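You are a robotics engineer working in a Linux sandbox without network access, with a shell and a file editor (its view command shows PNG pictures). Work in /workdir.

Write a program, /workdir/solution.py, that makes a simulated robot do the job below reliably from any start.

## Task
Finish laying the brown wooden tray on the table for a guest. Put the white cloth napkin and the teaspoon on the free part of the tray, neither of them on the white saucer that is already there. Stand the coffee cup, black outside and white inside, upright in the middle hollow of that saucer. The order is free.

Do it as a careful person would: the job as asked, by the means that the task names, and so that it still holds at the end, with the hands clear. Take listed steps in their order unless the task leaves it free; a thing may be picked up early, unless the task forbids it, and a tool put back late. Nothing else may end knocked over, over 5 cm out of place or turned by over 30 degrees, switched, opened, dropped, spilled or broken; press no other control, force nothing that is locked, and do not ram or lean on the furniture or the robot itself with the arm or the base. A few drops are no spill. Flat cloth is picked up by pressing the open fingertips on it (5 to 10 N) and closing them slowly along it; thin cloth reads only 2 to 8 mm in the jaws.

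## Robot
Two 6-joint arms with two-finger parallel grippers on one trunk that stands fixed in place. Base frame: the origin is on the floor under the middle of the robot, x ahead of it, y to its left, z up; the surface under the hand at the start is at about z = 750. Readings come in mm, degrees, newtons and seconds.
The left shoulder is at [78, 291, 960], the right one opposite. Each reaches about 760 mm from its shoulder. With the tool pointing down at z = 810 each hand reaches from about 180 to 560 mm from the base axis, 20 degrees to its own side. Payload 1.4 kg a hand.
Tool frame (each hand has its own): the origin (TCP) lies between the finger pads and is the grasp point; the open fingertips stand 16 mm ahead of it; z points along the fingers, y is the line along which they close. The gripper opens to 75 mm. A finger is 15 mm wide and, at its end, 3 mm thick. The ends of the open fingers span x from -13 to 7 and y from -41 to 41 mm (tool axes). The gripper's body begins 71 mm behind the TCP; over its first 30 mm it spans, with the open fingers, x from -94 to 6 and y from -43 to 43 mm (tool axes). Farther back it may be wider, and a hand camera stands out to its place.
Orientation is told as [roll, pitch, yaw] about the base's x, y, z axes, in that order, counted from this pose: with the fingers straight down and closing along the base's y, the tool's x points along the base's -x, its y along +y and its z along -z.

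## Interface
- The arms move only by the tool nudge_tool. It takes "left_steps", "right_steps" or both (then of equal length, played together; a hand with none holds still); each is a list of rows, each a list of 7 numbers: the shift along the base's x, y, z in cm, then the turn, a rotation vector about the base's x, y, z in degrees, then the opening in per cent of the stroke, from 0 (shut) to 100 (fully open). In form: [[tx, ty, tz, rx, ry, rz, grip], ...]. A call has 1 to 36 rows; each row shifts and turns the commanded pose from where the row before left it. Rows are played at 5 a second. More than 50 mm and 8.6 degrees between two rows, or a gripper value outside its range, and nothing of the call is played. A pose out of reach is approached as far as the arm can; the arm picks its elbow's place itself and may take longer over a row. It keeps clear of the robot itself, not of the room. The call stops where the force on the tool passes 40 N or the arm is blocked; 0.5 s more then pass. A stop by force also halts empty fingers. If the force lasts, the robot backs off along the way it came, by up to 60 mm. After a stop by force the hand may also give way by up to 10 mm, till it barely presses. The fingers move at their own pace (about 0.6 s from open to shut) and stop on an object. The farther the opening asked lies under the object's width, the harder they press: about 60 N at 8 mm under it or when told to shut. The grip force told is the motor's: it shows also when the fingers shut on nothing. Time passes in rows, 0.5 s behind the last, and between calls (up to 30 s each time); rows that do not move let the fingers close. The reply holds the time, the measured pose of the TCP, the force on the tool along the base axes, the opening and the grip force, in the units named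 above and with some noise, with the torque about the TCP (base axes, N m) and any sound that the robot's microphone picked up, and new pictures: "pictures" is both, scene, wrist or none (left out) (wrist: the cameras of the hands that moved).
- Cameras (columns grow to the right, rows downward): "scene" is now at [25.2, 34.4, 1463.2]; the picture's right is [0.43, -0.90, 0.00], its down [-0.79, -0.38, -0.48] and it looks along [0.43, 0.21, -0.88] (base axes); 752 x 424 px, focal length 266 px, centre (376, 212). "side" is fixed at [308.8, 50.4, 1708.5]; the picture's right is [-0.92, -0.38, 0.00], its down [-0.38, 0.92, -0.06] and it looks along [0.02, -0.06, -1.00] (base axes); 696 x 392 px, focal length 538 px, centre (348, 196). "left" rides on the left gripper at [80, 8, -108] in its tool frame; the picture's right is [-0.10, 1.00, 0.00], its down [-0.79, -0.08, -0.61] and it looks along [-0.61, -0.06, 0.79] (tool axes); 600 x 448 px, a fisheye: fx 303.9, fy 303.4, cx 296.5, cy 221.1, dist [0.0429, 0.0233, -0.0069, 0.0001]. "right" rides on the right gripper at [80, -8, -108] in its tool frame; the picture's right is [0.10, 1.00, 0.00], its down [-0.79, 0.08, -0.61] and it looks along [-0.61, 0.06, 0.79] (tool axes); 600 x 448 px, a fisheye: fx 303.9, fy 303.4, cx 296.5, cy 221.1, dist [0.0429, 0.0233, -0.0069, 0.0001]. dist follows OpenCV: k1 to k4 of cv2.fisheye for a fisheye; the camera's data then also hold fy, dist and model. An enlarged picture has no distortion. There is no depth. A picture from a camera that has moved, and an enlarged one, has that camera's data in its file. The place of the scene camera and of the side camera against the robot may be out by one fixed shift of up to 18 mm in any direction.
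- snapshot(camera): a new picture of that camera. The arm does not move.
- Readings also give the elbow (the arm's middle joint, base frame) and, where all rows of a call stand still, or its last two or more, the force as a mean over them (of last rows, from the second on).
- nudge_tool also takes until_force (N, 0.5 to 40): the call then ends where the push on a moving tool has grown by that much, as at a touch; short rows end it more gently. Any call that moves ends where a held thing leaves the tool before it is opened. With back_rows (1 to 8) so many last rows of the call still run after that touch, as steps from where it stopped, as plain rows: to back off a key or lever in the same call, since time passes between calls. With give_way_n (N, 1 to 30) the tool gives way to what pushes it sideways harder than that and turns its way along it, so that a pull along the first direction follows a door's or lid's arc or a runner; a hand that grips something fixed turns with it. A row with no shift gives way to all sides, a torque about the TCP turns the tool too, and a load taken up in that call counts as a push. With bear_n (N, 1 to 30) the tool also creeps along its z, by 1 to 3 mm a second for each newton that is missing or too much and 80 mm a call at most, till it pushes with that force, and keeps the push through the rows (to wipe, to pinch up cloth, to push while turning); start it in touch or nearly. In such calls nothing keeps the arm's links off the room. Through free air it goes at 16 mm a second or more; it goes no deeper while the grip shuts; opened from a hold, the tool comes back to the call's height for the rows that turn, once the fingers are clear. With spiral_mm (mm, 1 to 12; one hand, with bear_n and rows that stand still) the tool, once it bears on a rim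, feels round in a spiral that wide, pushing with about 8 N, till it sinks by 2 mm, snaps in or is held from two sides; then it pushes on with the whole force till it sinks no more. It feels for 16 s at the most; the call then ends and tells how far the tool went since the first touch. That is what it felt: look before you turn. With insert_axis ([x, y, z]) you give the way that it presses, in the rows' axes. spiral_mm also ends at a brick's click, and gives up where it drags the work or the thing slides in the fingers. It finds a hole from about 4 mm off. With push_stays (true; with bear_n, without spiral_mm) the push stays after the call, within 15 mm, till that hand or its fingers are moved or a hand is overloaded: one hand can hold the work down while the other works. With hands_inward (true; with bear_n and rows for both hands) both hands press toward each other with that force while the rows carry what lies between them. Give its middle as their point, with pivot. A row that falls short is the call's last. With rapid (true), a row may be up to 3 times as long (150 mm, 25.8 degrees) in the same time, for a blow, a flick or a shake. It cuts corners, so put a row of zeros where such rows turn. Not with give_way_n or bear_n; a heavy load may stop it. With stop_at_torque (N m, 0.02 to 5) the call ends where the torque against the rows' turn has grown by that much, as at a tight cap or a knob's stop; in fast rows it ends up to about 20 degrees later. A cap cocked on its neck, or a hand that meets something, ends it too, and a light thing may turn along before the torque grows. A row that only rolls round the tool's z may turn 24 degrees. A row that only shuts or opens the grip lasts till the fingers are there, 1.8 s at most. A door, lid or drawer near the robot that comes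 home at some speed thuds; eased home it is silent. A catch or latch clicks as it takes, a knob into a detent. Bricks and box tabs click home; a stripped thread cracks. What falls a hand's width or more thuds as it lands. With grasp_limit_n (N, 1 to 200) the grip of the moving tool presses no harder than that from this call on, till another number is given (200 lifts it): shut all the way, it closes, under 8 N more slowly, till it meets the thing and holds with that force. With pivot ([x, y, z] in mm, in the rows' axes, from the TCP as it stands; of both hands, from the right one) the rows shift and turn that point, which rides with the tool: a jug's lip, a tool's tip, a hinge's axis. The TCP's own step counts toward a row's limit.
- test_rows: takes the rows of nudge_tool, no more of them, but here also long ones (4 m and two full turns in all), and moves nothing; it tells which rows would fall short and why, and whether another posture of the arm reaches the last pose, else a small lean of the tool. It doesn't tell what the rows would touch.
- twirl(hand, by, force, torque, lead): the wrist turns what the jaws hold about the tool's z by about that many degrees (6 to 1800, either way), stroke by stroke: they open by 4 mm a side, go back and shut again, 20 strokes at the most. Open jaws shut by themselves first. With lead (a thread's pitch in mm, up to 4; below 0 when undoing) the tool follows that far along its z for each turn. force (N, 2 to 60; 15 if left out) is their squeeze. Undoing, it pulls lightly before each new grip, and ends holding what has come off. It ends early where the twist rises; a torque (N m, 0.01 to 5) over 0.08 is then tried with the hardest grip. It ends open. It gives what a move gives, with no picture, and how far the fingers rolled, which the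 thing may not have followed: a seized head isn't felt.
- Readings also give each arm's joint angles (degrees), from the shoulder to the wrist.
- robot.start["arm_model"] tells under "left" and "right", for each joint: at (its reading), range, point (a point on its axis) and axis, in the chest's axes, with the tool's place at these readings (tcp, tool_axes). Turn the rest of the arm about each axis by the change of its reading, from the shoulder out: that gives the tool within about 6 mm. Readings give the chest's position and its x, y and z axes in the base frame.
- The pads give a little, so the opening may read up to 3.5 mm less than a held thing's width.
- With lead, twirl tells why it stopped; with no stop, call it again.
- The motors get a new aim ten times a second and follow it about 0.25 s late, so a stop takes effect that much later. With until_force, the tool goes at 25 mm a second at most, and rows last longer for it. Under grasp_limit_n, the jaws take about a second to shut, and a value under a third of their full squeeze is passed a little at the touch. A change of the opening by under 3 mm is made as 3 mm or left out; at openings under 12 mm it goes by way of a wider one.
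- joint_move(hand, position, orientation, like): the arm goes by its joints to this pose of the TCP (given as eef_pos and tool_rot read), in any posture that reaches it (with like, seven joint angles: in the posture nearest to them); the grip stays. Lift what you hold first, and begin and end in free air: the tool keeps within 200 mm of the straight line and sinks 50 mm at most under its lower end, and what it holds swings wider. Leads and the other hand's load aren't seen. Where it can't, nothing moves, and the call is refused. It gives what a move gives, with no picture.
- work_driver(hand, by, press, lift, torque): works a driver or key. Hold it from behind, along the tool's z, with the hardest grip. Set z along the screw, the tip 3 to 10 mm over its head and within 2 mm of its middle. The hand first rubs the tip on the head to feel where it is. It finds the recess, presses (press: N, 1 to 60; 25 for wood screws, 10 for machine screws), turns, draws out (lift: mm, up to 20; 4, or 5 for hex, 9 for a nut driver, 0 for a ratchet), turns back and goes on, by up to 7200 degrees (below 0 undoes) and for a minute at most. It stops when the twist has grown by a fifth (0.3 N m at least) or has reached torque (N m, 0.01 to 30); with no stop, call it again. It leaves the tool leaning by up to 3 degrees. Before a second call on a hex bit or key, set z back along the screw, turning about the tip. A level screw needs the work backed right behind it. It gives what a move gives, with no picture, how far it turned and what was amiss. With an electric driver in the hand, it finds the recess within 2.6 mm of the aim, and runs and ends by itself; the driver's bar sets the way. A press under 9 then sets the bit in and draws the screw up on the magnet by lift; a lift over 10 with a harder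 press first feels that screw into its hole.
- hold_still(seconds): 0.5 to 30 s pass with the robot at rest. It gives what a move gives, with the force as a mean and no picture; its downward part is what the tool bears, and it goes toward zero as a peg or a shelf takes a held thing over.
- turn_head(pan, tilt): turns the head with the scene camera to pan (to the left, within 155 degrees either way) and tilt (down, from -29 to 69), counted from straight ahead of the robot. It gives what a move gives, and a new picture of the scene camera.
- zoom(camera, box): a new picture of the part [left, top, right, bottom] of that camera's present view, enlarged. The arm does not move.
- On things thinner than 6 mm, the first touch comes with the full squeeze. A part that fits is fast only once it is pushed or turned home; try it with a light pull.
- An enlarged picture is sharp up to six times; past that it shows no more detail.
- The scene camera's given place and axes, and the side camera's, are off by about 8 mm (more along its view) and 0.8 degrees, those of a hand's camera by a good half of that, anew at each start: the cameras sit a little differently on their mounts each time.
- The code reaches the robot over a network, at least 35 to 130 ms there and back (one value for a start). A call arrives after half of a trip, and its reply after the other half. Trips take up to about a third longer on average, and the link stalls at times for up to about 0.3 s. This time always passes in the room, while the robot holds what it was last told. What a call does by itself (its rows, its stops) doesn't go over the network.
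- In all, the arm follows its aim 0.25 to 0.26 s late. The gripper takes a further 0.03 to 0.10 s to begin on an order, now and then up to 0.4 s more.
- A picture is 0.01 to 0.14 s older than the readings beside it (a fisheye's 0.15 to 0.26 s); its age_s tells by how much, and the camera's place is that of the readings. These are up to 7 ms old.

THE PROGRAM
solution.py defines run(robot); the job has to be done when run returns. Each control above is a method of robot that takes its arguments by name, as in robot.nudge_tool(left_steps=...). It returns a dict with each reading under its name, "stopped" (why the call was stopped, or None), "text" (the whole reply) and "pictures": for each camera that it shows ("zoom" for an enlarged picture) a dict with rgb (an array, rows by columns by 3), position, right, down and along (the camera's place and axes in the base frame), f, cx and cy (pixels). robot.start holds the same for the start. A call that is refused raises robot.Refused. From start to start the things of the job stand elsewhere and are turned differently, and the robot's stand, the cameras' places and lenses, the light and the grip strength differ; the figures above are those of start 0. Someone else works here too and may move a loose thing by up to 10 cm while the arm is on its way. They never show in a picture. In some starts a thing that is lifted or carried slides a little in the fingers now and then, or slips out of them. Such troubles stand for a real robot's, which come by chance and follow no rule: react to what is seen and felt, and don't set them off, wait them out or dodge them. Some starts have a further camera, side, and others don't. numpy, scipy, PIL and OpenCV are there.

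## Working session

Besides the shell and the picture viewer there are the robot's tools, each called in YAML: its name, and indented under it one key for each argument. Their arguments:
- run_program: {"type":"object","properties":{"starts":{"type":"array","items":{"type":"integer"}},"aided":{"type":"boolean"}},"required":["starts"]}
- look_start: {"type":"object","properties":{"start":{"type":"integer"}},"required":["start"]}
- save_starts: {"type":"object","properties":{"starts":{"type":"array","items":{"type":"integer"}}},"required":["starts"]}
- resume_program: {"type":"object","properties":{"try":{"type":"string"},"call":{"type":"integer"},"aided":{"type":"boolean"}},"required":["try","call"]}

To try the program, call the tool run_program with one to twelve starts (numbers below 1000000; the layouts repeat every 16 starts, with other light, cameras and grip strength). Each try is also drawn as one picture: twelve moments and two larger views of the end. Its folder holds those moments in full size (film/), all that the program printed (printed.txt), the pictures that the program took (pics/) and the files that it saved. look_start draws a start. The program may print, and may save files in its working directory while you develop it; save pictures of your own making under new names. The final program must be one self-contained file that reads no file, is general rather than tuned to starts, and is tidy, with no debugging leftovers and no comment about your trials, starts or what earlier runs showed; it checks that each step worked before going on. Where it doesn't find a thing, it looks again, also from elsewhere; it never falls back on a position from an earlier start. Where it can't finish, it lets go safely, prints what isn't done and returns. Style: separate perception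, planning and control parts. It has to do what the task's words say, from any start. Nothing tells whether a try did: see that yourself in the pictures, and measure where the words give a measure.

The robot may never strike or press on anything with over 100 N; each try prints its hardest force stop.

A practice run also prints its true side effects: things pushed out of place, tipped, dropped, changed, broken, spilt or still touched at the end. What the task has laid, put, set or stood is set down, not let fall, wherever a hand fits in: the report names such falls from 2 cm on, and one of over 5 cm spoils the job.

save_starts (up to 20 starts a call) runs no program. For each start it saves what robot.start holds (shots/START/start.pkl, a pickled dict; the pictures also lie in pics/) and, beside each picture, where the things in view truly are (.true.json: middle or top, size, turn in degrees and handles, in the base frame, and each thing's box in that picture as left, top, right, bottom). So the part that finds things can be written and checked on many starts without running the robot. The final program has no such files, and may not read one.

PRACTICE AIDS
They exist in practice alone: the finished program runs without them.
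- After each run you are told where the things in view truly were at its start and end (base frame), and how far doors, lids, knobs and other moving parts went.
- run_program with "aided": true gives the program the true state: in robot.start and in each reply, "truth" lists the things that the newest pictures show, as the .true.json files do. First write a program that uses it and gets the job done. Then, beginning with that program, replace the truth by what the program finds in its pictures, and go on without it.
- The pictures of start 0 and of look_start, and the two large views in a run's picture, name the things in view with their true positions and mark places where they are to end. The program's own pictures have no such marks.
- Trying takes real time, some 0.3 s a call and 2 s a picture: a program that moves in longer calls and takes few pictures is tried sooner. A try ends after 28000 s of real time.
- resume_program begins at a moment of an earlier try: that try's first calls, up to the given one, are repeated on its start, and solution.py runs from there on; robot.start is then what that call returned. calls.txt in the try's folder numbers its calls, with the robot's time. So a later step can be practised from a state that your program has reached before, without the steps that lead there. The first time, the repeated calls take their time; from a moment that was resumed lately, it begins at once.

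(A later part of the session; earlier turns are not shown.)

View /workdir/dev/t.png

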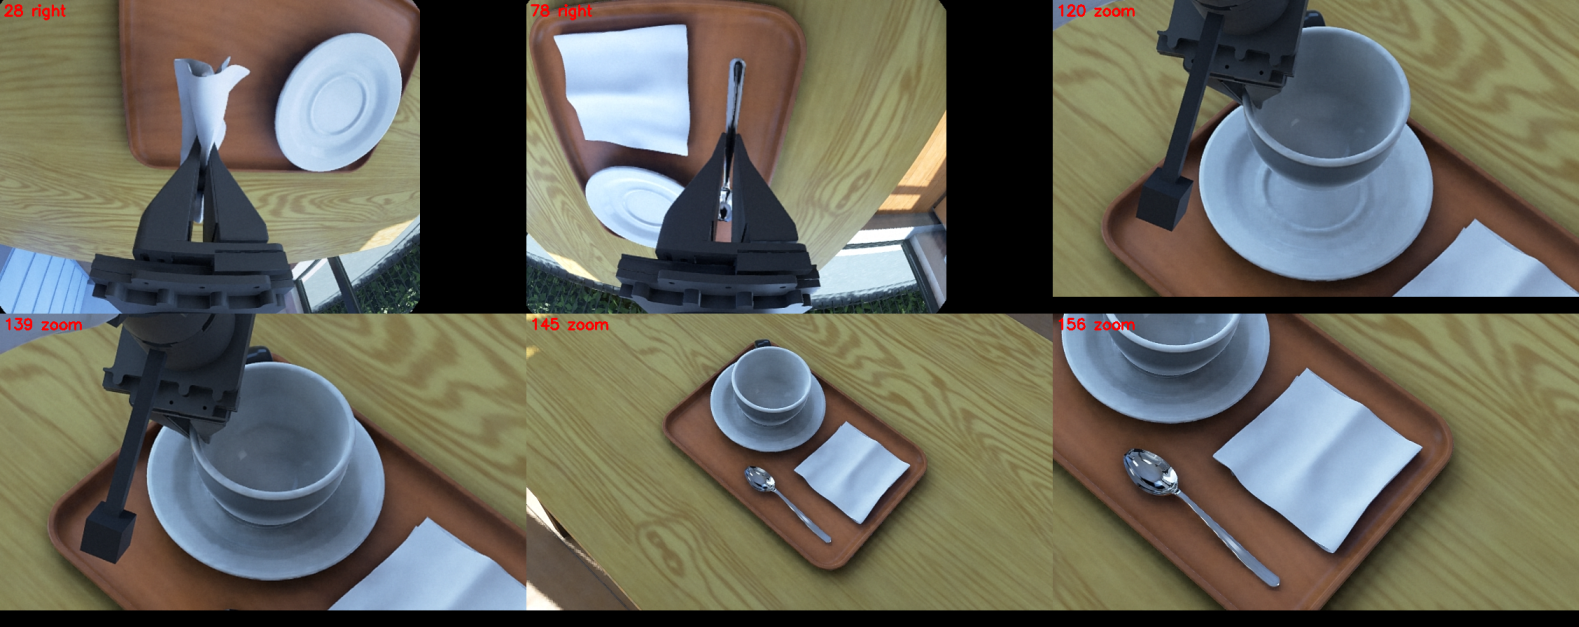

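```bash
cd /workdir && wc -l src/* && cat src/1_geometry.py
```

```text
  233 src/1_geometry.py
  511 src/2_perception.py
  231 src/3_planning.py
  360 src/4_control.py
 1335 total
"""Finish laying a tray: napkin and teaspoon on its free part, the cup in the saucer's hollow.

The head camera finds and measures the things. Each hand finds its own place by matching the
table's wood grain with the head's pictures, and looks once more just before it grasps.
Lengths are in mm and angles in degrees; places are in the base frame as the head sees it.
"""
import copy
import itertools
from dataclasses import dataclass, replace
from functools import cached_property

import cv2
import numpy as np
from scipy import fft, ndimage
from scipy.optimize import least_squares
from scipy.spatial import ConvexHull
from scipy.spatial.transform import Rotation

# ======================================================================================
# Geometry
# ======================================================================================

UP = np.array([0.0, 0.0, 1.0])
length = np.linalg.norm


def turn(vector):
    """Rotation matrix of a rotation vector."""
    return cv2.Rodrigues(np.radians(np.asarray(vector, float)))[0]


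def heading(angle):
    """Level unit vectors at these angles from the x axis."""
    angle = np.radians(angle)
    return np.stack([np.cos(angle), np.sin(angle), np.zeros_like(angle)], -1)


def bearing(vector):
    return np.degrees(np.arctan2(vector[1], vector[0]))


def wrap(angle, period=360):
    return (angle + period / 2) % period - period / 2


def span(reach, step):
    """Values from -reach to reach, zero among them, at most a step apart."""
    return np.linspace(-reach, reach, 2 * int(np.ceil(reach / step)) + 1)


def lattice(*values):
    return np.array(list(itertools.product(*values)), float)


def circle(radius, z, count=90):
    return radius * heading(np.arange(count) * 360 / count) + z * UP


def spaced(corners, count):
    """Evenly spaced points along a closed polygon."""
    loop = np.vstack([corners, corners[:1]])
    way = np.r_[0, np.cumsum(length(np.diff(loop, axis=0), axis=1))]
    at = np.arange(count) * way[-1] / count
    return np.column_stack([np.interp(at, way, column) for column in loop.T])


def rounded_box(long, wide, radius, z, count=160):
    angles = np.arange(2.5, 360, 5)
    middles = np.sign(heading(angles)) * [long / 2 - radius, wide / 2 - radius, 0]
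    return spaced(middles + radius * heading(angles) + z * UP, count)


def outward(loop):
    """Outward unit normals of closed flat curves."""
    along = np.roll(loop, -1, -2) - np.roll(loop, 1, -2)
    normal = np.stack([along[..., 1], -along[..., 0]], -1)
    sense = np.sign((normal * loop[..., :2]).sum((-1, -2), keepdims=True))
    return sense * normal / (length(normal, axis=-1, keepdims=True) + 1e-9)


class Pose:
    """A place with three axes."""

    def __init__(self, pos, axes=np.eye(3)):
        self.pos = np.array(pos, float)
        self.axes = axes

    def __matmul__(self, other):
        return Pose(self.place(other.pos), self.axes @ other.axes)

    def place(self, points):
        return self.pos + np.asarray(points) @ self.axes.T

    def inverse(self):
        return Pose(-self.pos @ self.axes, self.axes.T)

    def moved(self, shift=(0, 0, 0), spin=(0, 0, 0), about=None):
        about = self.pos if about is None else about
        rotation = turn(spin)
        return Pose(about + rotation @ (self.pos - about) + shift, rotation @ self.axes)

    def raised(self, height):
        return Pose(self.pos + height * UP, self.axes)

    def at_height(self, z):
        return Pose([*self.pos[:2], z], self.axes)

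    def step_to(self, other):
        """The shift and the spin that take this pose to the other."""
        spin = Rotation.from_matrix(other.axes @ self.axes.T).as_rotvec(degrees=True)
        return other.pos - self.pos, spin

    def line_to(self, other, stride, swing):
        """Poses on the straight way to the other, at most a stride and a swing apart."""
        shift, spin = self.step_to(other)
        count = int(np.ceil(max(length(shift) / stride, length(spin) / swing, 1)))
        return [self.moved(shift * k / count, spin * k / count) for k in range(1, count + 1)]

    @property
    def yaw(self):
        return bearing(self.axes[:, 0])

    @property
    def tilt(self):
        return np.degrees(np.arccos(min(1.0, abs(self.axes[2, 2]))))


# ======================================================================================
# What is known beforehand: the shapes of the things and of the gripper
# ======================================================================================

@dataclass(frozen=True, eq=False)
class Shape:
    """A kind of thing, in its own axes, with the middle of its foot as the origin."""
    name: str
    outline: np.ndarray     # the edge that shows best in pictures
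    bead: float             # radius of that edge's rounding
    tone: str               # the tone in which the thing is lighter than its surroundings
    period: float           # turn after which the outline repeats; 0 if it is round
    body: np.ndarray        # points whose hull holds the whole thing
    wall: float = np.inf    # width of the rim of a hollow thing
    exact: bool = True      # whether the outline holds to a millimetre

    @cached_property
    def radius(self):
        return length(self.outline[:, :2], axis=1).max()


@dataclass(frozen=True, eq=False)
class Thing:
    """A shape at a place, with how well a picture showed it there (0 to 1)."""
    shape: Shape
    pose: Pose
    score: float = 0.0

    def moved(self, shift=(0, 0, 0), spin=(0, 0, 0)):
        return replace(self, pose=self.pose.moved(shift, spin))

    @property
    def pos(self):
        return self.pose.pos

    @cached_property
    def outline(self):
        return self.pose.place(self.shape.outline)

    @cached_property
    def body(self):
        return self.pose.place(self.shape.body)

    @cached_property
    def sides(self):
        return ConvexHull(self.body[:, :2]).equations

    def distance(self, points):
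        """How far the points lie outside the thing as seen from above; negative inside."""
        return (points[..., :2] @ self.sides[:, :2].T + self.sides[:, 2]).max(-1)

    def clearance(self, points):
        """The least room between the points and the thing, beside it or above it."""
        outside = self.distance(points)
        beside = np.maximum(outside, -outside - self.shape.wall)
        return np.maximum(beside, points[..., 2] - self.body[:, 2].max()).min()


def spoon_outline():
    """The teaspoon's edge; x runs from the handle's end to the bowl's tip."""
    side = np.array([[-70, 2, 2], [-67, 4, 2.5], [-55, 4.5, 4], [-20, 3.4, 9], [15, 2, 13.5],
                     [21, 2.5, 13], [25, 7, 11.5], [31, 11.5, 11], [39, 14, 11], [46, 14.5, 11],
                     [55, 12.5, 11], [63, 8.5, 11], [69, 3, 11]])
    return spaced(np.vstack([side * [1, -1, 1], side[::-1]]), 80)


def cloth_shape(outline):
    """The napkin with this outline; the narrower it lies, the higher its ridge stands."""
    ridge = np.clip(NAPKIN_SIDE - np.ptp(outline[:, :2], axis=0).min(), 6, 30)
    return Shape("napkin", outline, 0, "pale", 360, np.vstack([outline, outline + ridge * UP]),
                 exact=False)


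TABLE = 750.0               # height of the table's top
TRAY_FLOOR = 4.0            # above the tray's foot
HOLLOW = 7.0                # above the saucer's foot
NAPKIN_SIDE = 110.0         # as it lies folded
CUP_HEIGHT = 69.0
CUP_WALL = 49.0             # radius of the middle of the cup's wall under the rim
HANDLE = np.array([[62, 0, 58], [70, 0, 57], [76, 0, 52], [78, 0, 44], [73, 0, 34.0]])
BOWL = np.vstack([circle(52, CUP_HEIGHT, 24), circle(48, 32, 24), circle(26, 0, 24)])

TRAY = Shape("tray", rounded_box(305.2, 221.6, 30.7, 12.5), 1.0, "red", 180,
             np.vstack([rounded_box(306, 222, 30, z, 60) for z in (0, 15)]), wall=14)
SAUCER = Shape("saucer", circle(76.9, 22.3), 2.0, "white", 0,
               np.vstack([circle(78.5, 23, 36), circle(45, 0, 36)]))
CUP = Shape("cup", circle(50, 66.8), 2.5, "white", 0,
            np.vstack([BOWL, HANDLE + [4, 6, 0], HANDLE + [4, -6, 0]]))
SPOON = Shape("spoon", spoon_outline(), 0, "pale", 360,
              np.vstack([spoon_outline(), spoon_outline() * [1, 1, 0]]))

STROKE = 75.0               # the gripper's widest opening
TIP = 16.0                  # how far the fingertips stand ahead of the TCP
FINGERS_DOWN = np.diag([-1.0, 1.0, -1.0])


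def gripper_parts(opening):
    """Points of the gripper's convex parts in the tool's axes: the two fingers come first."""
    sections = [(TIP, -6, 3.5), (4, -15, 5), (-8, -23, 7), (-28, -37, 14), (-52, -60, 29)]
    finger = np.array([[x, opening / 2 + y, z] for z, back, thick in sections
                       for x in (back, 7) for y in (0, thick)])
    return [finger, finger * [1, -1, 1],
            lattice((-94, -45, 8), (-45, 0, 45), (-62, -101)),
            lattice((-90, 0), (-35, 35), (-101, -190)),
            lattice((8, 50, 85), (-14, 14), (-112, -128)),
            lattice((66, 100), (-24, 24), (-96, -134))]
```

```bash
cd /workdir && cat src/2_perception.py
```

```text
# ======================================================================================
# Perception
# ======================================================================================

AREA = np.array([[130.0, -470.0], [870.0, 470.0]])      # the part of the table that is searched
CELL = 2.5                  # size of a cell in its plan view
FAINT = 0.12                # a step in tone that just counts as an edge
SURE, LIKELY = 0.62, 0.45   # scores that end a search, and that are still believed


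def sample(image, pixels):
    pixels = np.asarray(pixels, np.float32)
    return cv2.remap(image, pixels[..., 0], pixels[..., 1], cv2.INTER_LINEAR,
                     borderMode=cv2.BORDER_REPLICATE)


def smooth(image, blur):
    return cv2.GaussianBlur(image, (0, 0), blur)


def slopes(image, blur):
    """The image's gradient, squashed so that any clear edge has the length 1."""
    slope = np.dstack(np.gradient(smooth(image, blur))[::-1]) * 2.5 * blur
    return (slope / np.hypot(length(slope, axis=2, keepdims=True), FAINT)).astype(np.float32)


class View:
    """A picture with its camera. Its tones are logarithms, so the exposure doesn't matter."""

    def __init__(self, picture):
        axes = np.column_stack([picture["right"], picture["down"], picture["along"]])
        self.pose = Pose(picture["position"], Rotation.from_matrix(axes).as_matrix())
        self.focal = np.array([picture["f"], picture.get("fy", picture["f"])], float)
        self.centre = np.array([picture["cx"], picture["cy"]], float) - 0.5
        self.fisheye = picture["dist"] if picture.get("model") == "fisheye" else None
        red, green, blue = cv2.split(np.log(np.asarray(picture["rgb"], np.float32) + 10))
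        self.tones = {"grey": green, "red": red - green, "pale": blue - red,
                      "white": 1.5 * blue - red}
        self.clear = np.pad(np.ones(np.subtract(red.shape, 6), np.uint8), 3)

    def seen_from(self, pose):
        view = copy.copy(self)
        view.pose = pose
        return view

    def without(self, solids, margin):
        """The same view with the pixels round these convex solids left out."""
        view = copy.copy(self)
        view.clear = self.clear.copy()
        for points in solids:
            hull = cv2.convexHull(np.int32(np.clip(self.project(points), -5000, 5000)))
            cv2.fillConvexPoly(view.clear, hull, 0)
            cv2.polylines(view.clear, [hull], True, 0, 2 * margin + 1)
        return view

    def project(self, points):
        local = (points - self.pose.pos) @ self.pose.axes
        if self.fisheye is None:
            return self.centre + self.focal * local[..., :2] / np.maximum(local[..., 2:], 1e-3)
        aside = length(local[..., :2], axis=-1, keepdims=True) + 1e-9
        angle = np.arctan2(aside, local[..., 2:])
        bent = angle * np.polyval([*self.fisheye[::-1], 1], np.minimum(angle, 1.5) ** 2)
        return self.centre + self.focal * local[..., :2] * bent / aside

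    def scale(self, points):
        """Pixels to the mm at these points."""
        rays = points - self.pose.pos
        depth = rays @ self.pose.axes[:, 2] if self.fisheye is None else length(rays, axis=-1)
        return self.focal[0] / np.maximum(depth, 1)

    def shows(self, pixels):
        return sample(self.clear, pixels) > 0

    def silhouette(self, outline, bead):
        """Where the outer side of a rounded edge shows, with its outward normals."""
        pixels = self.project(outline)
        normals = outward(pixels)
        width = bead * self.scale(outline)[..., None]
        if self.fisheye is None:
            slant = ((pixels - self.centre) / self.focal * normals).sum(-1, keepdims=True)
            width = width * np.hypot(1, slant)
        return pixels + width * normals, normals


# ---- Outlines of known shapes ----------------------------------------------------------

def settle(view, thing, reach, swing=0.0):
    """The thing slid and turned on its support to where the picture shows its edge best."""
    shape = thing.shape
    for blur in (2.5, 1.2, 0.7) if shape.exact else (2.5,):
        slope = slopes(view.tones[shape.tone], max(1.0, blur * view.scale(thing.pos)))
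        shifts = lattice(span(reach, blur), span(reach, blur), [0])
        twist = np.degrees(blur / shape.radius)
        trials = []
        for yaw in span(swing if shape.period else 0, twist):
            turned = thing.moved(spin=yaw * UP)
            pixels, normals = view.silhouette(turned.outline + shifts[:, None], shape.bead)
            seen = view.shows(pixels)
            support = -((sample(slope, pixels) * normals).sum(-1) * seen).sum(1)
            scores = support / np.maximum(seen.sum(1), 0.4 * len(shape.outline))
            trials.append(replace(turned.moved(shifts[scores.argmax()]), score=scores.max()))
        thing = max(trials, key=lambda trial: trial.score)
        reach, swing = blur, twist
    return thing


def trace(view, thing, reach):
    """The edge pixels nearest to the thing's outline, their normals, and which are usable."""
    pixels, normals = view.silhouette(thing.outline, thing.shape.bead)
    offsets = span(np.ceil(reach * view.scale(thing.pos)) + 3, 0.5)
    across = pixels[:, None] + normals[:, None] * offsets[:, None]
    along = (normals[:, ::-1] * [-1, 1])[:, None]
    tone = view.tones[thing.shape.tone]
    profile = np.mean([sample(tone, across + side * along) for side in (-1.5, 0, 1.5)], axis=0)
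    fall = -5 * ndimage.gaussian_filter1d(profile, 2.0, axis=1, order=1)
    peak = (fall * np.exp(-0.6 * (offsets / offsets[-1]) ** 2)).argmax(1).clip(1, len(offsets) - 2)
    before, top, after = (fall[np.arange(len(peak)), peak + k] for k in (-1, 0, 1))
    between = np.clip(0.5 * (before - after) / np.minimum(before - 2 * top + after, -1e-6), -1, 1)
    edge = pixels + normals * (offsets[peak] + 0.5 * between)[:, None]
    return edge, normals, (top > FAINT / 2) & view.shows(edge[None])[0]


def tamed(errors, scale):
    """Errors with the large ones shrunk, for a least-squares fit that ignores outliers."""
    return np.sign(errors) * scale * np.sqrt(np.log1p((errors / scale) ** 2))


def fit_edges(arrange, spread, reaches=(6, 3, 1.5)):
    """Fit the values for which arrange(values), pairs of view and thing, match the pictures.

    The spread tells how far from zero each value is expected. Also gives the share of the
    visible edge that fits.
    """
    def misses(values):
        parts = []
        for (view, thing), (edge, normals, usable) in zip(arrange(values), traces):
            pixels, _ = view.silhouette(thing.outline, thing.shape.bead)
            parts.append((((pixels - edge) * normals).sum(1) / view.scale(thing.outline))[usable])
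        return np.concatenate(parts)

    values = np.zeros(len(spread))
    for reach in reaches:
        traces = [trace(view, thing, reach) for view, thing in arrange(values)]
        values = least_squares(lambda x: np.r_[tamed(misses(x), reach / 4), x / spread], values).x
    visible = sum(max(view.shows(view.project(thing.outline)[None]).sum(), 0.4 * len(thing.outline))
                  for view, thing in arrange(values))
    return values, (abs(misses(values)) < 0.8).sum() / visible


def measure_cup(views, cup, rise, lean):
    """The cup fitted to its rim; its height may change by about rise and its tilt by lean."""
    def placed(values):
        return cup.moved(values[:3], [*values[3:], 0])

    values, share = fit_edges(lambda values: [(view, placed(values)) for view in views],
                              [10, 10, rise, lean, lean])
    return replace(placed(values), score=share)


def find_handle(view, cup):
    """The cup turned so that its x axis points at the dark handle."""
    view = view.without([cup.pose.place(BOWL)], 2)
    yaws = np.arange(0, 360, 4)
    pixels = view.project(np.array([cup.moved(spin=yaw * UP).pose.place(HANDLE) for yaw in yaws]))
    seen = view.shows(pixels)
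    dark = sample(smooth(view.tones["pale"] - view.tones["grey"], 1.5), pixels)
    beside = np.maximum(np.roll(dark, 5, axis=0), np.roll(dark, -5, axis=0))
    evidence = (np.clip(dark - beside, 0, 0.6) * seen).sum(1)
    yaw = yaws[evidence.argmax()]
    if evidence.max() < 0.4:
        yaw = bearing(view.pose.pos - cup.pos) - cup.pose.yaw
    return cup.moved(spin=yaw * UP)


# ---- Searching the whole table ---------------------------------------------------------

def table_points(cell, z):
    x, y = np.meshgrid(*(np.arange(low, high, cell) for low, high in AREA.T))
    return np.dstack([x, y, np.full_like(x, z)])


def plan_view(views, tone, cell, z, treat=lambda image, seen: image):
    """One picture of a level plane from above, each part from the view that shows it best."""
    points = table_points(cell, z)
    whole, best = None, np.zeros(points.shape[:2])
    for view in views:
        pixels = view.project(points)
        seen = view.shows(pixels)
        if not seen.any():
            continue
        scale = view.scale(points)
        blur = max(0.3, 0.4 * cell * np.median(scale[seen]) - 0.2)
        part = treat(sample(smooth(view.tones[tone], blur), pixels), seen)
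        merit = np.minimum(cv2.distanceTransform(np.uint8(seen), cv2.DIST_L2, 3), 10) * scale
        whole = np.zeros_like(part) if whole is None else whole
        whole[merit > best] = part[merit > best]
        best = np.maximum(best, merit)
    return whole, best > 0


def scan(views, shape):
    """The three likeliest places of a shape on the table."""
    z = TABLE + shape.outline[:, 2].mean()
    slope, _ = plan_view(views, shape.tone, CELL, z, lambda image, seen: slopes(image, 1.0))
    rows, columns = slope.shape[:2]
    size = [fft.next_fast_len(n + int(shape.radius / CELL)) for n in (rows, columns)]
    spectrum = fft.fft2(slope[..., 0] + 1j * slope[..., 1], size)
    spots, inward = shape.outline[:, :2] @ [1, 1j] / CELL, -outward(shape.outline) @ [1, 1j]
    scores, yaws = np.zeros((2, rows, columns))
    for yaw in np.arange(0, shape.period or 1, np.degrees(5 / shape.radius)):
        twist = np.exp(1j * np.radians(yaw))
        pattern = np.zeros(size, np.complex64)
        cells = np.round(spots * twist)
        np.add.at(pattern, (cells.imag.astype(int), cells.real.astype(int)), inward * twist)
        match = fft.ifft2(spectrum * fft.fft2(pattern).conj()).real[:rows, :columns] / len(spots)
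        yaws[match > scores] = yaw
        scores = np.maximum(scores, match)
    points, found = table_points(CELL, TABLE), []
    for _ in range(3):
        at = np.unravel_index(scores.argmax(), scores.shape)
        found.append(Thing(shape, Pose(points[at], turn(yaws[at] * UP)), scores[at]))
        scores[length(points - points[at], axis=2) < 30] = 0
    return found


def find_cloths(views):
    """Up to three white patches of about a folded napkin's size, the likeliest first."""
    pale, seen = plan_view(views, "pale", CELL, TABLE + 5)
    slope, pale = slopes(pale, 1.0), smooth(pale, 0.7)
    disc = cv2.getStructuringElement(cv2.MORPH_ELLIPSE, (7, 7))
    found = []
    for level in np.linspace(*np.percentile(pale[seen], [5, 99.5]), 24):
        white = cv2.morphologyEx(np.uint8(seen & (pale > level)), cv2.MORPH_OPEN, disc)
        for contour in cv2.findContours(white, cv2.RETR_LIST, cv2.CHAIN_APPROX_NONE)[0]:
            area = -cv2.contourArea(contour, oriented=True)
            if area * CELL ** 2 < 2500:
                continue
            _, sides, yaw = cv2.minAreaRect(contour)
            misfit = np.hypot(max(sides) * CELL - NAPKIN_SIDE - 5,
                              (min(sides) * CELL - NAPKIN_SIDE + 5) / 1.5)
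            solid = area / cv2.contourArea(cv2.convexHull(contour))
            edge = spaced(contour[:, 0].astype(float), 80)
            sharp = -(sample(slope, edge[None])[0] * outward(edge)).sum(1).mean()
            outline = AREA[0] + CELL * (edge + 0.5 * outward(edge))
            pose = Pose([*outline.mean(0), TABLE], turn(yaw * UP))
            own = pose.inverse().place(np.insert(outline, 2, TABLE + 5, axis=1))
            found.append(Thing(cloth_shape(own), pose, sharp * solid / (1 + (misfit / 80) ** 2)))
    best = []
    for cloth in sorted(found, key=lambda cloth: -cloth.score):
        if all(length(cloth.pos - other.pos) > 40 for other in best):
            best.append(cloth)
    return best[:3]


# ---- Where a hand truly is -------------------------------------------------------------

def find_mount(picture, tool, opening):
    """The hand camera's pose in the tool's axes, corrected by where it sees the fingertips."""
    view = View(picture)
    mount = tool.inverse() @ view.pose
    view = view.seen_from(mount)
    corners = np.array([[-31, 0, -20], [-5.1, 0, TIP], [5.9, 0, TIP], [5.9, 3.5, TIP],
                        [6.7, 6.8, -8], [7.8, 13, -28]]) + [0, opening / 2, 0]
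    starts = np.vstack([np.linspace(a, b, count + 2)[1:-1]
                        for a, b, count in zip(corners, corners[1:], (12, 5, 2, 10, 8))])
    ways = np.repeat(np.diff(corners, axis=0), (12, 5, 2, 10, 8), axis=0) / 100
    points = np.vstack([starts, starts * [1, -1, 1]])
    along = view.project(points + np.vstack([ways, ways * [-1, 1, -1]])) - view.project(points)
    normals = along[:, ::-1] * [1, -1] / length(along, axis=1, keepdims=True)
    slope = slopes(view.tones["grey"] - 0.5 * view.tones["pale"], 1.5)
    shifts = lattice(span(14, 1), span(14, 1), span(18, 1.5))
    scores = (sample(slope, view.project(points - shifts[:, None])) * normals).sum(-1).mean(1)
    return mount.moved(shifts[scores.argmax()]) if scores.max() > LIKELY else mount


def grain(image, seen, cell=1):
    """The wood's pattern with brightness and contrast evened out."""
    weight = np.float32(seen)

    def mean(values, blur):
        return smooth(values * weight, blur / cell) / np.maximum(smooth(weight, blur / cell), 1e-3)

    detail = mean(image, max(0.9, 0.6 * cell)) - mean(image, 4)
    return weight * detail / np.sqrt(mean(detail ** 2, 5) + 0.006 ** 2)


def drifts(view, points, errors, pivot):
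    """How far what the view puts at these points of the table moves with each pose error."""
    spins = Rotation.from_rotvec(errors[:, 3:], degrees=True).as_matrix()
    eyes = pivot + spins @ (view.pose.pos - pivot) + errors[:, :3]
    rays = np.einsum("kij,nj->kni", spins, points - view.pose.pos)
    hits = eyes[:, None] + rays * (TABLE - eyes[:, None, 2:]) / np.minimum(rays[..., 2:], -1)
    return (hits - points)[..., :2]


class GrainMap:
    """The table's grain as the head sees it: a map on which a hand's camera is placed."""

    def __init__(self, views):
        fine, self.seen = plan_view(views, "grey", 1, TABLE, grain)
        self.maps = {1: fine, 2: smooth(fine, 1)[::2, ::2]}

    def locate(self, view, pivot):
        """The camera's true pose, or None if too little of the grain agrees on one."""
        pose = self.search(view, pivot)
        for reach in (8, 4, 3):
            if pose is not None:
                pose, agreeing, count = self.refine(view.seen_from(pose), pivot, reach)
        return pose if pose is not None and agreeing > max(25, 0.15 * count) else None

    def patches(self, view, cell, half, reach):
        """Middles of small patches of the view, and how well each fits the map if shifted."""
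        points = table_points(cell, TABLE)
        rays, pixels = points - view.pose.pos, view.project(points)
        fine_enough = (rays ** 2).sum(-1) < -4 * view.focal[0] * rays[..., 2]
        seen = view.shows(pixels) & fine_enough & (rays @ view.pose.axes[:, 2] > 0)
        pattern = grain(sample(view.tones["grey"], pixels), seen, cell)
        known = np.pad(self.maps[cell], reach)
        side = 2 * half + 1
        cover = cv2.blur(np.float32(seen & self.seen[::cell, ::cell]), (side, side))
        corners = half * np.argwhere(cover[half:-half:half, half:-half:half] > 0.85)
        fits = [cv2.matchTemplate(known[y:y + side + 2 * reach, x:x + side + 2 * reach],
                                  pattern[y:y + side, x:x + side], cv2.TM_CCORR) / side ** 2
                for y, x in corners]
        return points[tuple((corners + half).T)], np.array(fits)

    def search(self, view, pivot):
        """The best of many random errors of height and turn, each tried at all level shifts."""
        cell, reach, slide = 2, 30, 16
        points, fits = self.patches(view, cell, 10, reach)
        if len(points) < 8:
            return None
        side = 2 * slide + 1
        fits = np.pad(np.maximum(fits, 0) ** 2, [(0, 0), (side, side), (side, side)])
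        windows = np.lib.stride_tricks.sliding_window_view(fits, (side, side), axis=(1, 2))
        random = np.random.default_rng(0)
        leaders = np.zeros((1, 6))
        for count, width in ((1200, 1), (30, 0.35), (30, 0.15)):
            noise = random.normal(size=(len(leaders), count, 6)) * [0, 0, 8, 3.5, 3.5, 3.5]
            noise[:, 0] = 0
            errors = (leaders[:, None] + width * noise).reshape(-1, 6)
            cells = np.round(drifts(view, points, errors, pivot) / cell) + reach + slide + 1
            cells = cells.astype(int).clip(0, windows.shape[1] - 1)
            totals = np.array([windows[np.arange(len(points)), y, x].mean(0)
                               for x, y in cells.transpose(0, 2, 1)])
            ranking = np.argsort(-totals.max((1, 2)))[:10]
            leaders = errors[ranking]
        y, x = np.subtract(np.unravel_index(totals[ranking[0]].argmax(), (side, side)), slide)
        return view.pose.moved([cell * x, cell * y, leaders[0, 2]], leaders[0, 3:], pivot)

    def refine(self, view, pivot, reach):
        """A better pose from the patches' own best shifts, how many agree, and of how many."""
        points, fits = self.patches(view, 1, 12, reach)
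        usable, shifts, weights = [], [], []
        for index, fit in enumerate(fits):
            y, x = np.unravel_index(fit[1:-1, 1:-1].argmax(), (2 * reach - 1,) * 2)
            peak = fit[y:y + 3, x:x + 3].astype(float)
            skew = (peak[0, 2] + peak[2, 0] - peak[0, 0] - peak[2, 2]) / 4
            bends, ways = np.linalg.eigh([[peak[1] @ [-1, 2, -1], skew],
                                          [skew, peak[:, 1] @ [-1, 2, -1]]])
            if peak[1, 1] > 0.3 and bends[1] > 0:
                rise = np.array([peak[1, 2] - peak[1, 0], peak[2, 1] - peak[0, 1]]) / 2
                between = np.clip(ways @ (rise @ ways / np.maximum(bends, 0.02)), -1, 1)
                usable.append(index)
                shifts.append(between + [x + 1 - reach, y + 1 - reach])
                weights.append(peak[1, 1] * (ways * np.sqrt(np.maximum(bends, 1e-3) / 0.15)).T)
        if len(usable) < 8:
            return None, 0, len(points)
        shifts, weights = np.array(shifts), np.array(weights)

        def misses(error):
            moved = drifts(view, points[usable], error[None], pivot)[0]
            return np.einsum("nij,nj->ni", weights, moved - shifts)

        error = least_squares(lambda x: np.r_[tamed(misses(x).ravel(), reach / 10), x / 50],
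                              np.zeros(6)).x
        agreeing = (length(misses(error), axis=1) < 0.5).sum()
        return view.pose.moved(error[:3], error[3:], pivot), agreeing, len(points)


# ---- Keeping track of the table --------------------------------------------------------

class Head:
    """The head camera. It is turned to the table once and then only zooms."""

    def __init__(self, robot):
        self.robot = robot
        self.whole = View(robot.turn_head(pan=0, tilt=58)["pictures"]["scene"])
        self.error = np.zeros(6)

    def corrected(self, view):
        return view.seen_from(view.pose.moved(self.error[:3], self.error[3:]))

    def look_at(self, point, radius):
        pixels = self.corrected(self.whole).project(circle(radius, 0, 16) + point)
        size = np.array(self.whole.clear.shape[::-1])
        low = np.clip(pixels.min(0), 0, size - 24)
        high = np.clip(pixels.max(0), low + 24, size)
        reply = self.robot.zoom(camera="scene", box=[int(value) for value in (*low, *high)])
        return self.corrected(View(reply["pictures"]["zoom"]))

    def look_over(self, tiles):
        """The whole area, and close-ups of it in so many tiles each way."""
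        middle = np.append(AREA.mean(0) - [20, 0], TABLE)
        offsets = np.linspace(-1, 1, 2 * tiles + 1)[1::2]
        return [self.look_at(middle, 400)] + [self.look_at(middle + offset, 420 / tiles)
                                              for offset in lattice(300 * offsets, 380 * offsets, [0])]

    def calibrate(self, views, things):
        """Correct the camera's height and lean, so that known things show in their true shapes."""
        def arrange(values):
            error, moves = values[:3], values[3:].reshape(-1, 3)
            placed = [thing.moved([x, y, 0], yaw * UP) for thing, (x, y, yaw) in zip(things, moves)]
            return [(view.seen_from(view.pose.moved(error[0] * UP, [*error[1:], 0])), thing)
                    for view in views for thing in placed]

        values, _ = fit_edges(arrange, [10, 1, 1] + [40, 40, 3] * len(things), (8, 4, 2))
        self.error[2:5] += values[:3]


def best_view(views, thing):
    return max(views, key=lambda view: view.shows(view.project(thing.outline)[None]).mean() ** 4
               * view.scale(thing.pos))


class Scout:
    """Finds the things and keeps the scene: each found thing under its name."""

    SHAPES = {"tray": TRAY, "saucer": SAUCER, "cup": CUP, "spoon": SPOON, "napkin": None}

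    def __init__(self, robot, look_from_hands):
        self.head = Head(robot)
        self.looks = [lambda: self.head.look_over(2), lambda: self.head.look_over(3), look_from_hands]
        self.scene = {}
        self.doubts = []        # things that the head found where a hand then saw none
        views = self.head.look_over(2)
        marks = []
        for shape in (TRAY, SAUCER, CUP):
            guess = self.stood(scan(views, shape)[0])
            marks.append(settle(best_view(views, guess), guess, 8, 3))
        self.head.calibrate(views, [mark for mark in marks if mark.score > LIKELY])
        views = [self.head.corrected(view) for view in views]
        self.survey({0: views})
        self.grain = GrainMap([self.bare(view, 4) for view in views])

    def bare(self, view, margin, names=("saucer", "cup", "spoon", "napkin")):
        """The view without these things."""
        return view.without([self.scene[name].body for name in names if name in self.scene], margin)

    def stood(self, thing):
        """The thing upright on whatever lies under its middle."""
        tray, saucer = self.scene.get("tray"), self.scene.get("saucer")
        level = TABLE
        if thing.shape is SAUCER or thing.shape is not TRAY and tray and tray.distance(thing.pos) < 0:
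            level += TRAY_FLOOR
        if thing.shape in (CUP, SPOON) and saucer and saucer.distance(thing.pos) < -25:
            level = saucer.pos[2] + HOLLOW
        return replace(thing, pose=Pose([*thing.pos[:2], level], turn(thing.pose.yaw * UP)))

    def doubted(self, thing):
        return any(other.shape.name == thing.shape.name and length(other.pos - thing.pos) < 10
                   for other in self.doubts)

    def survey(self, taken=None):
        """Find all things anew: where they were last, then with ever more thorough looks."""
        taken = dict(taken or {})
        earlier, self.scene = self.scene, {}
        for name, shape in self.SHAPES.items():
            found = [self.inspect(earlier[name])] if name in earlier else []
            for stage, look in enumerate(self.looks):
                if self.merit(found) > (LIKELY if stage else SURE):
                    break
                views = taken[stage] = taken.get(stage) or look()
                for guess in scan(views, shape) if shape else self.cloths(views):
                    found.append(self.inspect(guess, views if stage == 2 else None))
                    if self.merit(found) > SURE:
                        break
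            found = [thing for thing in found if thing.score > LIKELY]
            if found:
                self.scene[name] = max(found, key=lambda thing: self.merit([thing]))

    def merit(self, things):
        return max([thing.score * (0.75 if self.doubted(thing) else 1) for thing in things] + [0])

    def cloths(self, views):
        return find_cloths([self.bare(view, 2, ("saucer", "cup", "spoon")) for view in views])

    def inspect(self, guess, views=None):
        """Measure the thing near a guess, in one of the views or else in a close-up."""
        guess = self.stood(guess)
        shape = guess.shape
        view = best_view(views, guess) if views else self.head.look_at(
            guess.outline.mean(0), shape.radius + 45)
        if not shape.exact:
            near = [cloth for cloth in self.cloths([view]) if length(cloth.pos - guess.pos) < 60]
            return self.stood(near[0]) if near else replace(guess, score=0)
        thing = settle(view, guess, 15, 6)
        if shape is CUP and thing.score > LIKELY:
            fitted = measure_cup([view], thing, 0.5, 6)
            thing = find_handle(view, fitted if fitted.score > LIKELY else thing)
        return thing

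    def track_cup(self, guess, gripper):
        """The cup in a hand and the saucer under it, in one close-up past the gripper's parts."""
        saucer = self.scene["saucer"]
        view = self.head.look_at((guess.outline.mean(0) + saucer.outline.mean(0)) / 2, 115)
        view = view.without(gripper, 8)
        cup = measure_cup([view], settle(view, guess, 30), 2.5, 6)
        return cup, settle(view.without([cup.body], 4), saucer, 6)
```

```bash
cd /workdir && cat src/3_planning.py
```

```text
# ======================================================================================
# Planning
# ======================================================================================

ORDER = ("napkin", "spoon", "cup")
HOVER = 105.0               # height above a grasp from which a hand finds its own place
HANGING_CLOTH = lattice(span(55, 15), span(25, 25), [0, 52])    # in the tool's axes
LIFT = {"napkin": 64.0, "spoon": 34.0, "cup": 42.0}


class Kinematics:
    """One arm's joints, from the robot's own model."""

    def __init__(self, start, hand):
        model = start["arm_model"][hand]
        chest = Pose(start["chest position"], np.transpose(start["chest axes"]))
        self.joints = joints = length(model["axis"], axis=1) > 0.5
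        self.rest = np.array(model["at"])[joints]
        self.points = chest.place(np.array(model["point"])[joints])
        self.axes = np.array(model["axis"])[joints] @ chest.axes.T
        self.axes /= length(self.axes, axis=1, keepdims=True)
        self.tool = chest @ Pose(model["tcp"],
                                 Rotation.from_matrix(np.transpose(model["tool_axes"])).as_matrix())
        self.limits = np.array(model["range"])[joints] + [7, -7]
        self.limits[2, 0] = 38      # a straighter elbow leaves no reach to make up for sagging
        self.base = self.points[0]

    def forward(self, angles):
        """The tool's pose, and each joint's point and axis."""
        link, points, axes = Pose([0, 0, 0]), [], []
        for point, axis, angle in zip(self.points, self.axes, angles - self.rest):
            points.append(link.place(point))
            axes.append(link.axes @ axis)
            link = link.moved(spin=angle * axes[-1], about=points[-1])
        return link @ self.tool, np.array(points), np.array(axes)

    def solve(self, pose, seed=None):
        """Joint angles that give the pose, well inside their ranges, or None."""
        swing = bearing(pose.pos - self.base) - bearing(self.tool.pos - self.base)
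        angles = np.array([self.rest[0] + wrap(swing) * self.axes[0, 2], 45, 70, 70, 90, 0]
                          if seed is None else seed, float)
        for _ in range(25):
            tool, points, axes = self.forward(angles)
            shift, spin = tool.step_to(pose)
            error = np.r_[shift, 200 * np.radians(spin)]
            if length(error) < 0.5:
                return angles
            rates = np.vstack([np.cross(axes, tool.pos - points).T, 200 * axes.T])
            step = np.degrees(np.linalg.solve(rates.T @ rates + 25 * np.eye(6), rates.T @ error))
            angles, before = np.clip(angles + step * min(1, 30 / abs(step).max()), *self.limits.T), angles
            if abs(angles - before).max() < 0.02:
                break
        return None

    def strain(self, pose):
        """A cost for a stretched arm and a twisted wrist; infinite out of reach."""
        angles = self.solve(pose) if length(pose.pos - self.base) < 740 else None
        if angles is None:
            return np.inf
        return 0.7 * max(0, 60 - angles[2]) + 0.2 * max(0, abs(angles[5]) - 70)


@dataclass(frozen=True)
class Plan:
    """How one hand takes a thing to its place. The poses are the tool's."""
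    hand: str
    thing: Thing
    goal: Thing
    opening: float
    grasp: Pose
    release: Pose
    route: list = None      # from above the grasp to above the release


def seat_error(cup, saucer):
    return length((cup.pos - saucer.pos)[:2])


def is_laid(scene, name):
    """Whether the scene shows the thing where the task wants it."""
    if not {name, "tray", "saucer"} <= scene.keys():
        return False
    thing, tray, saucer = scene[name], scene["tray"], scene["saucer"]
    if name == "cup":
        return seat_error(thing, saucer) < 5.5 and thing.pose.tilt < 4
    overhang = tray.distance(thing.outline).max()
    return overhang < (5 if name == "napkin" else -6) and saucer.distance(thing.outline).min() > 2


def roomiest(scene, shape, yaw, others):
    """The place on the tray's floor, at this yaw, with most room to its rim and to the others."""
    tray = scene["tray"]
    pose = Pose([0, 0, 0], turn(yaw * UP))
    spots = tray.pose.place(lattice(span(110, 4), span(80, 4), [TRAY_FLOOR]))
    points = spots[:, None] + pose.place(shape.outline[::2])
    rooms = [-tray.distance(points).max(1) - TRAY.wall + 5,
             scene["saucer"].distance(points).min(1) - 8]
    rooms += [other.distance(points).min(1) for other in others]
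    crowding = np.exp(-np.array(rooms) / 6).sum(0)
    return Thing(shape, pose.moved(spots[crowding.argmin()]))


def goals(scene, name):
    """Where the thing may be laid; a napkin's x axis runs along the ridge that the pinch leaves."""
    tray, saucer = scene["tray"], scene["saucer"]
    if name == "cup":
        return [Thing(CUP, Pose(saucer.pos + HOLLOW * UP))]
    if name == "spoon":
        others = [scene["napkin"]] if "napkin" in scene else []
        return [roomiest(scene, SPOON, tray.pose.yaw + flip, others) for flip in (0, 180)]
    away = -np.sign(tray.pose.inverse().place(saucer.pos))
    strip = Thing(SPOON, tray.pose @ Pose([58 * away[0], 66 * away[1], TRAY_FLOOR]))
    spoon = scene["spoon"] if is_laid(scene, "spoon") else strip
    pinched = cloth_shape(rounded_box(NAPKIN_SIDE, 0.85 * NAPKIN_SIDE, 5, 5, 80))
    return [roomiest(scene, pinched, tray.pose.yaw + 90, [spoon])]


def from_above(point, yaw, pitch=0, roll=0):
    """The tool with its fingertips at the point, leaning about its y and its x axis."""
    axes = turn(yaw * UP) @ turn([roll, 0, 0]) @ turn([0, -pitch, 0]) @ FINGERS_DOWN
    return Pose(point - TIP * axes[:, 2], axes)


def rim_grasp(cup, azimuth, side, lean):
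    """The tool astride the cup's wall at this azimuth, leaning along the rim to one side."""
    out, along = heading(azimuth), side * heading(azimuth + 90)
    down = turn(5 * heading(azimuth + 90)) @ -UP
    sine, cosine = np.sin(np.radians(lean)), np.cos(np.radians(lean))
    x, z = down * sine - along * cosine, down * cosine + along * sine
    own = Pose(CUP_WALL * out + (CUP_HEIGHT - 9) * UP, np.column_stack([x, np.cross(z, x), z]))
    return cup.pose @ own


def flat_options(thing, goal):
    """Groups of grasps and releases for the napkin or the spoon, each with its cost.

    Any grasp of a group goes with any release of it.
    """
    if thing.shape is SPOON:
        for along, flip, pitch in itertools.product((-8, 4, -24, -40), (0, 180), (0, 15, 30)):
            start, end = (item.pose.place([along, 0, 0]) for item in (thing, goal))
            grasp = from_above(start, thing.pose.yaw + flip, pitch)
            yield ([(0.5 * abs(along + 8) + 0.6 * pitch + 0.5 * (34 - opening), grasp, opening)
                    for opening in (34, 24, 17)],
                   [(0.6 * abs(roll), from_above(end, goal.pose.yaw + flip, pitch, roll))
                    for roll in (0, 10, -10, 18, -18, 26, -26, 33, -33)])
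        return
    sides = np.ptp(thing.shape.outline[:, :2], axis=0)
    yield ([(pitch + 0.5 * (sides.max() - sides[quarter % 2]),
             from_above(thing.pos, thing.pose.yaw + 90 * quarter, pitch),
             min(STROKE, sides[1 - quarter % 2] - 12))
            for quarter in range(4) for pitch in (0, 15, 30)],
           [(0.7 * pitch + 2 * abs(roll), from_above(goal.pos, goal.pose.yaw + flip, pitch, roll))
            for flip in (0, 180) for pitch in (0, 15, 30) for roll in (0, 10, -10)])


def cup_options(cup, goal, eye):
    """The same for the cup: away from its handle, and with its rim in the head's view at the end."""
    def hidden(pose):
        view = eye.without([pose.place(part) for part in gripper_parts(7)], 0)
        return 1 - view.shows(view.project(goal.outline)[None]).mean()

    for side, lean in itertools.product((-1, 1), (25, 35, 43, 50, 56)):
        releases = [rim_grasp(goal, azimuth, side, lean) for azimuth in range(0, 360, 15)]
        yield ([(lean + 0.3 * max(0, 70 - abs(azimuth)), rim_grasp(cup, azimuth, side, lean), 42)
                for azimuth in range(-165, 181, 15) if abs(azimuth) >= 45],
               [(60 * hidden(pose), pose) for pose in releases])


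def crowding(pose, opening, others):
    """A cost for the gripper's nearness to other things; infinite if it would hit china."""
    points = pose.place(np.vstack(gripper_parts(opening)))
    cost = 0
    for other in others:
        room = other.clearance(points)
        if room < 4 and other.shape in (CUP, SAUCER):
            return np.inf
        cost += 3 * np.clip(8 - room, 0, 16)
    return cost


def find_route(kinematics, plan, others):
    """A low way for the held thing, bent round or at last lifted over what stands in it."""
    name = plan.thing.shape.name
    load = HANGING_CLOTH if name == "napkin" else plan.grasp.inverse().place(plan.thing.body)
    points = np.vstack(gripper_parts(7) + [load])
    across = heading(bearing(plan.release.pos - plan.grasp.pos) + 90)
    for rise, aside in [(0, 0), (0, 70), (0, -70), (8, 0), (0, 150), (0, -150), (20, 0), (55, 0)]:
        start, end = (pose.raised(TABLE + LIFT[name] + rise - thing.pos[2])
                      for pose, thing in ((plan.grasp, plan.thing), (plan.release, plan.goal)))
        shift, spin = start.step_to(end)
        middle = start.moved(shift / 2 + aside * across, spin / 2)
        route = [start] + start.line_to(middle, 14, 4) + middle.line_to(end, 14, 4)
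        if any(other.clearance(pose.place(points)) < 7 for pose in route[2:-2] for other in others):
            continue
        angles = kinematics.solve(start)
        for pose in route[::3]:
            angles = None if angles is None else kinematics.solve(pose, angles)
        if angles is not None:
            return route
    return None


def make_plan(scene, name, arms, eye):
    """The cheapest workable plan for the thing, or None."""
    thing = scene[name]
    others = [other for other in scene.values() if other is not thing]
    beside = [other for other in others if other.distance(thing.pos) > 0 or other.shape is TRAY]
    plans = []
    for goal in goals(scene, name):
        groups = cup_options(thing, goal, eye) if name == "cup" else flat_options(thing, goal)
        for (grasps, releases), (hand, arm) in itertools.product(groups, arms.items()):
            strain = arm.kinematics.strain
            starts = [(cost + strain(pose) + crowding(pose, opening, beside), pose, opening)
                      for cost, pose, opening in grasps]
            starts = [start for start in starts if start[0] < np.inf]
            ends = [(cost + strain(pose) + crowding(pose, 30, others), pose)
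                    for cost, pose in releases if starts]
            for (first, grasp, opening), (last, release) in itertools.product(starts, ends):
                if last < np.inf:
                    cost = first + last + 0.08 * length(grasp.step_to(release)[1])
                    plans.append((cost, Plan(hand, thing, goal, opening, grasp, release)))
    for _, plan in sorted(plans, key=lambda entry: entry[0])[:40]:
        kinematics = arms[plan.hand].kinematics
        if kinematics.solve(plan.grasp.raised(HOVER)) is not None:
            route = find_route(kinematics, plan, others)
            if route:
                return replace(plan, route=route)
    return None
```

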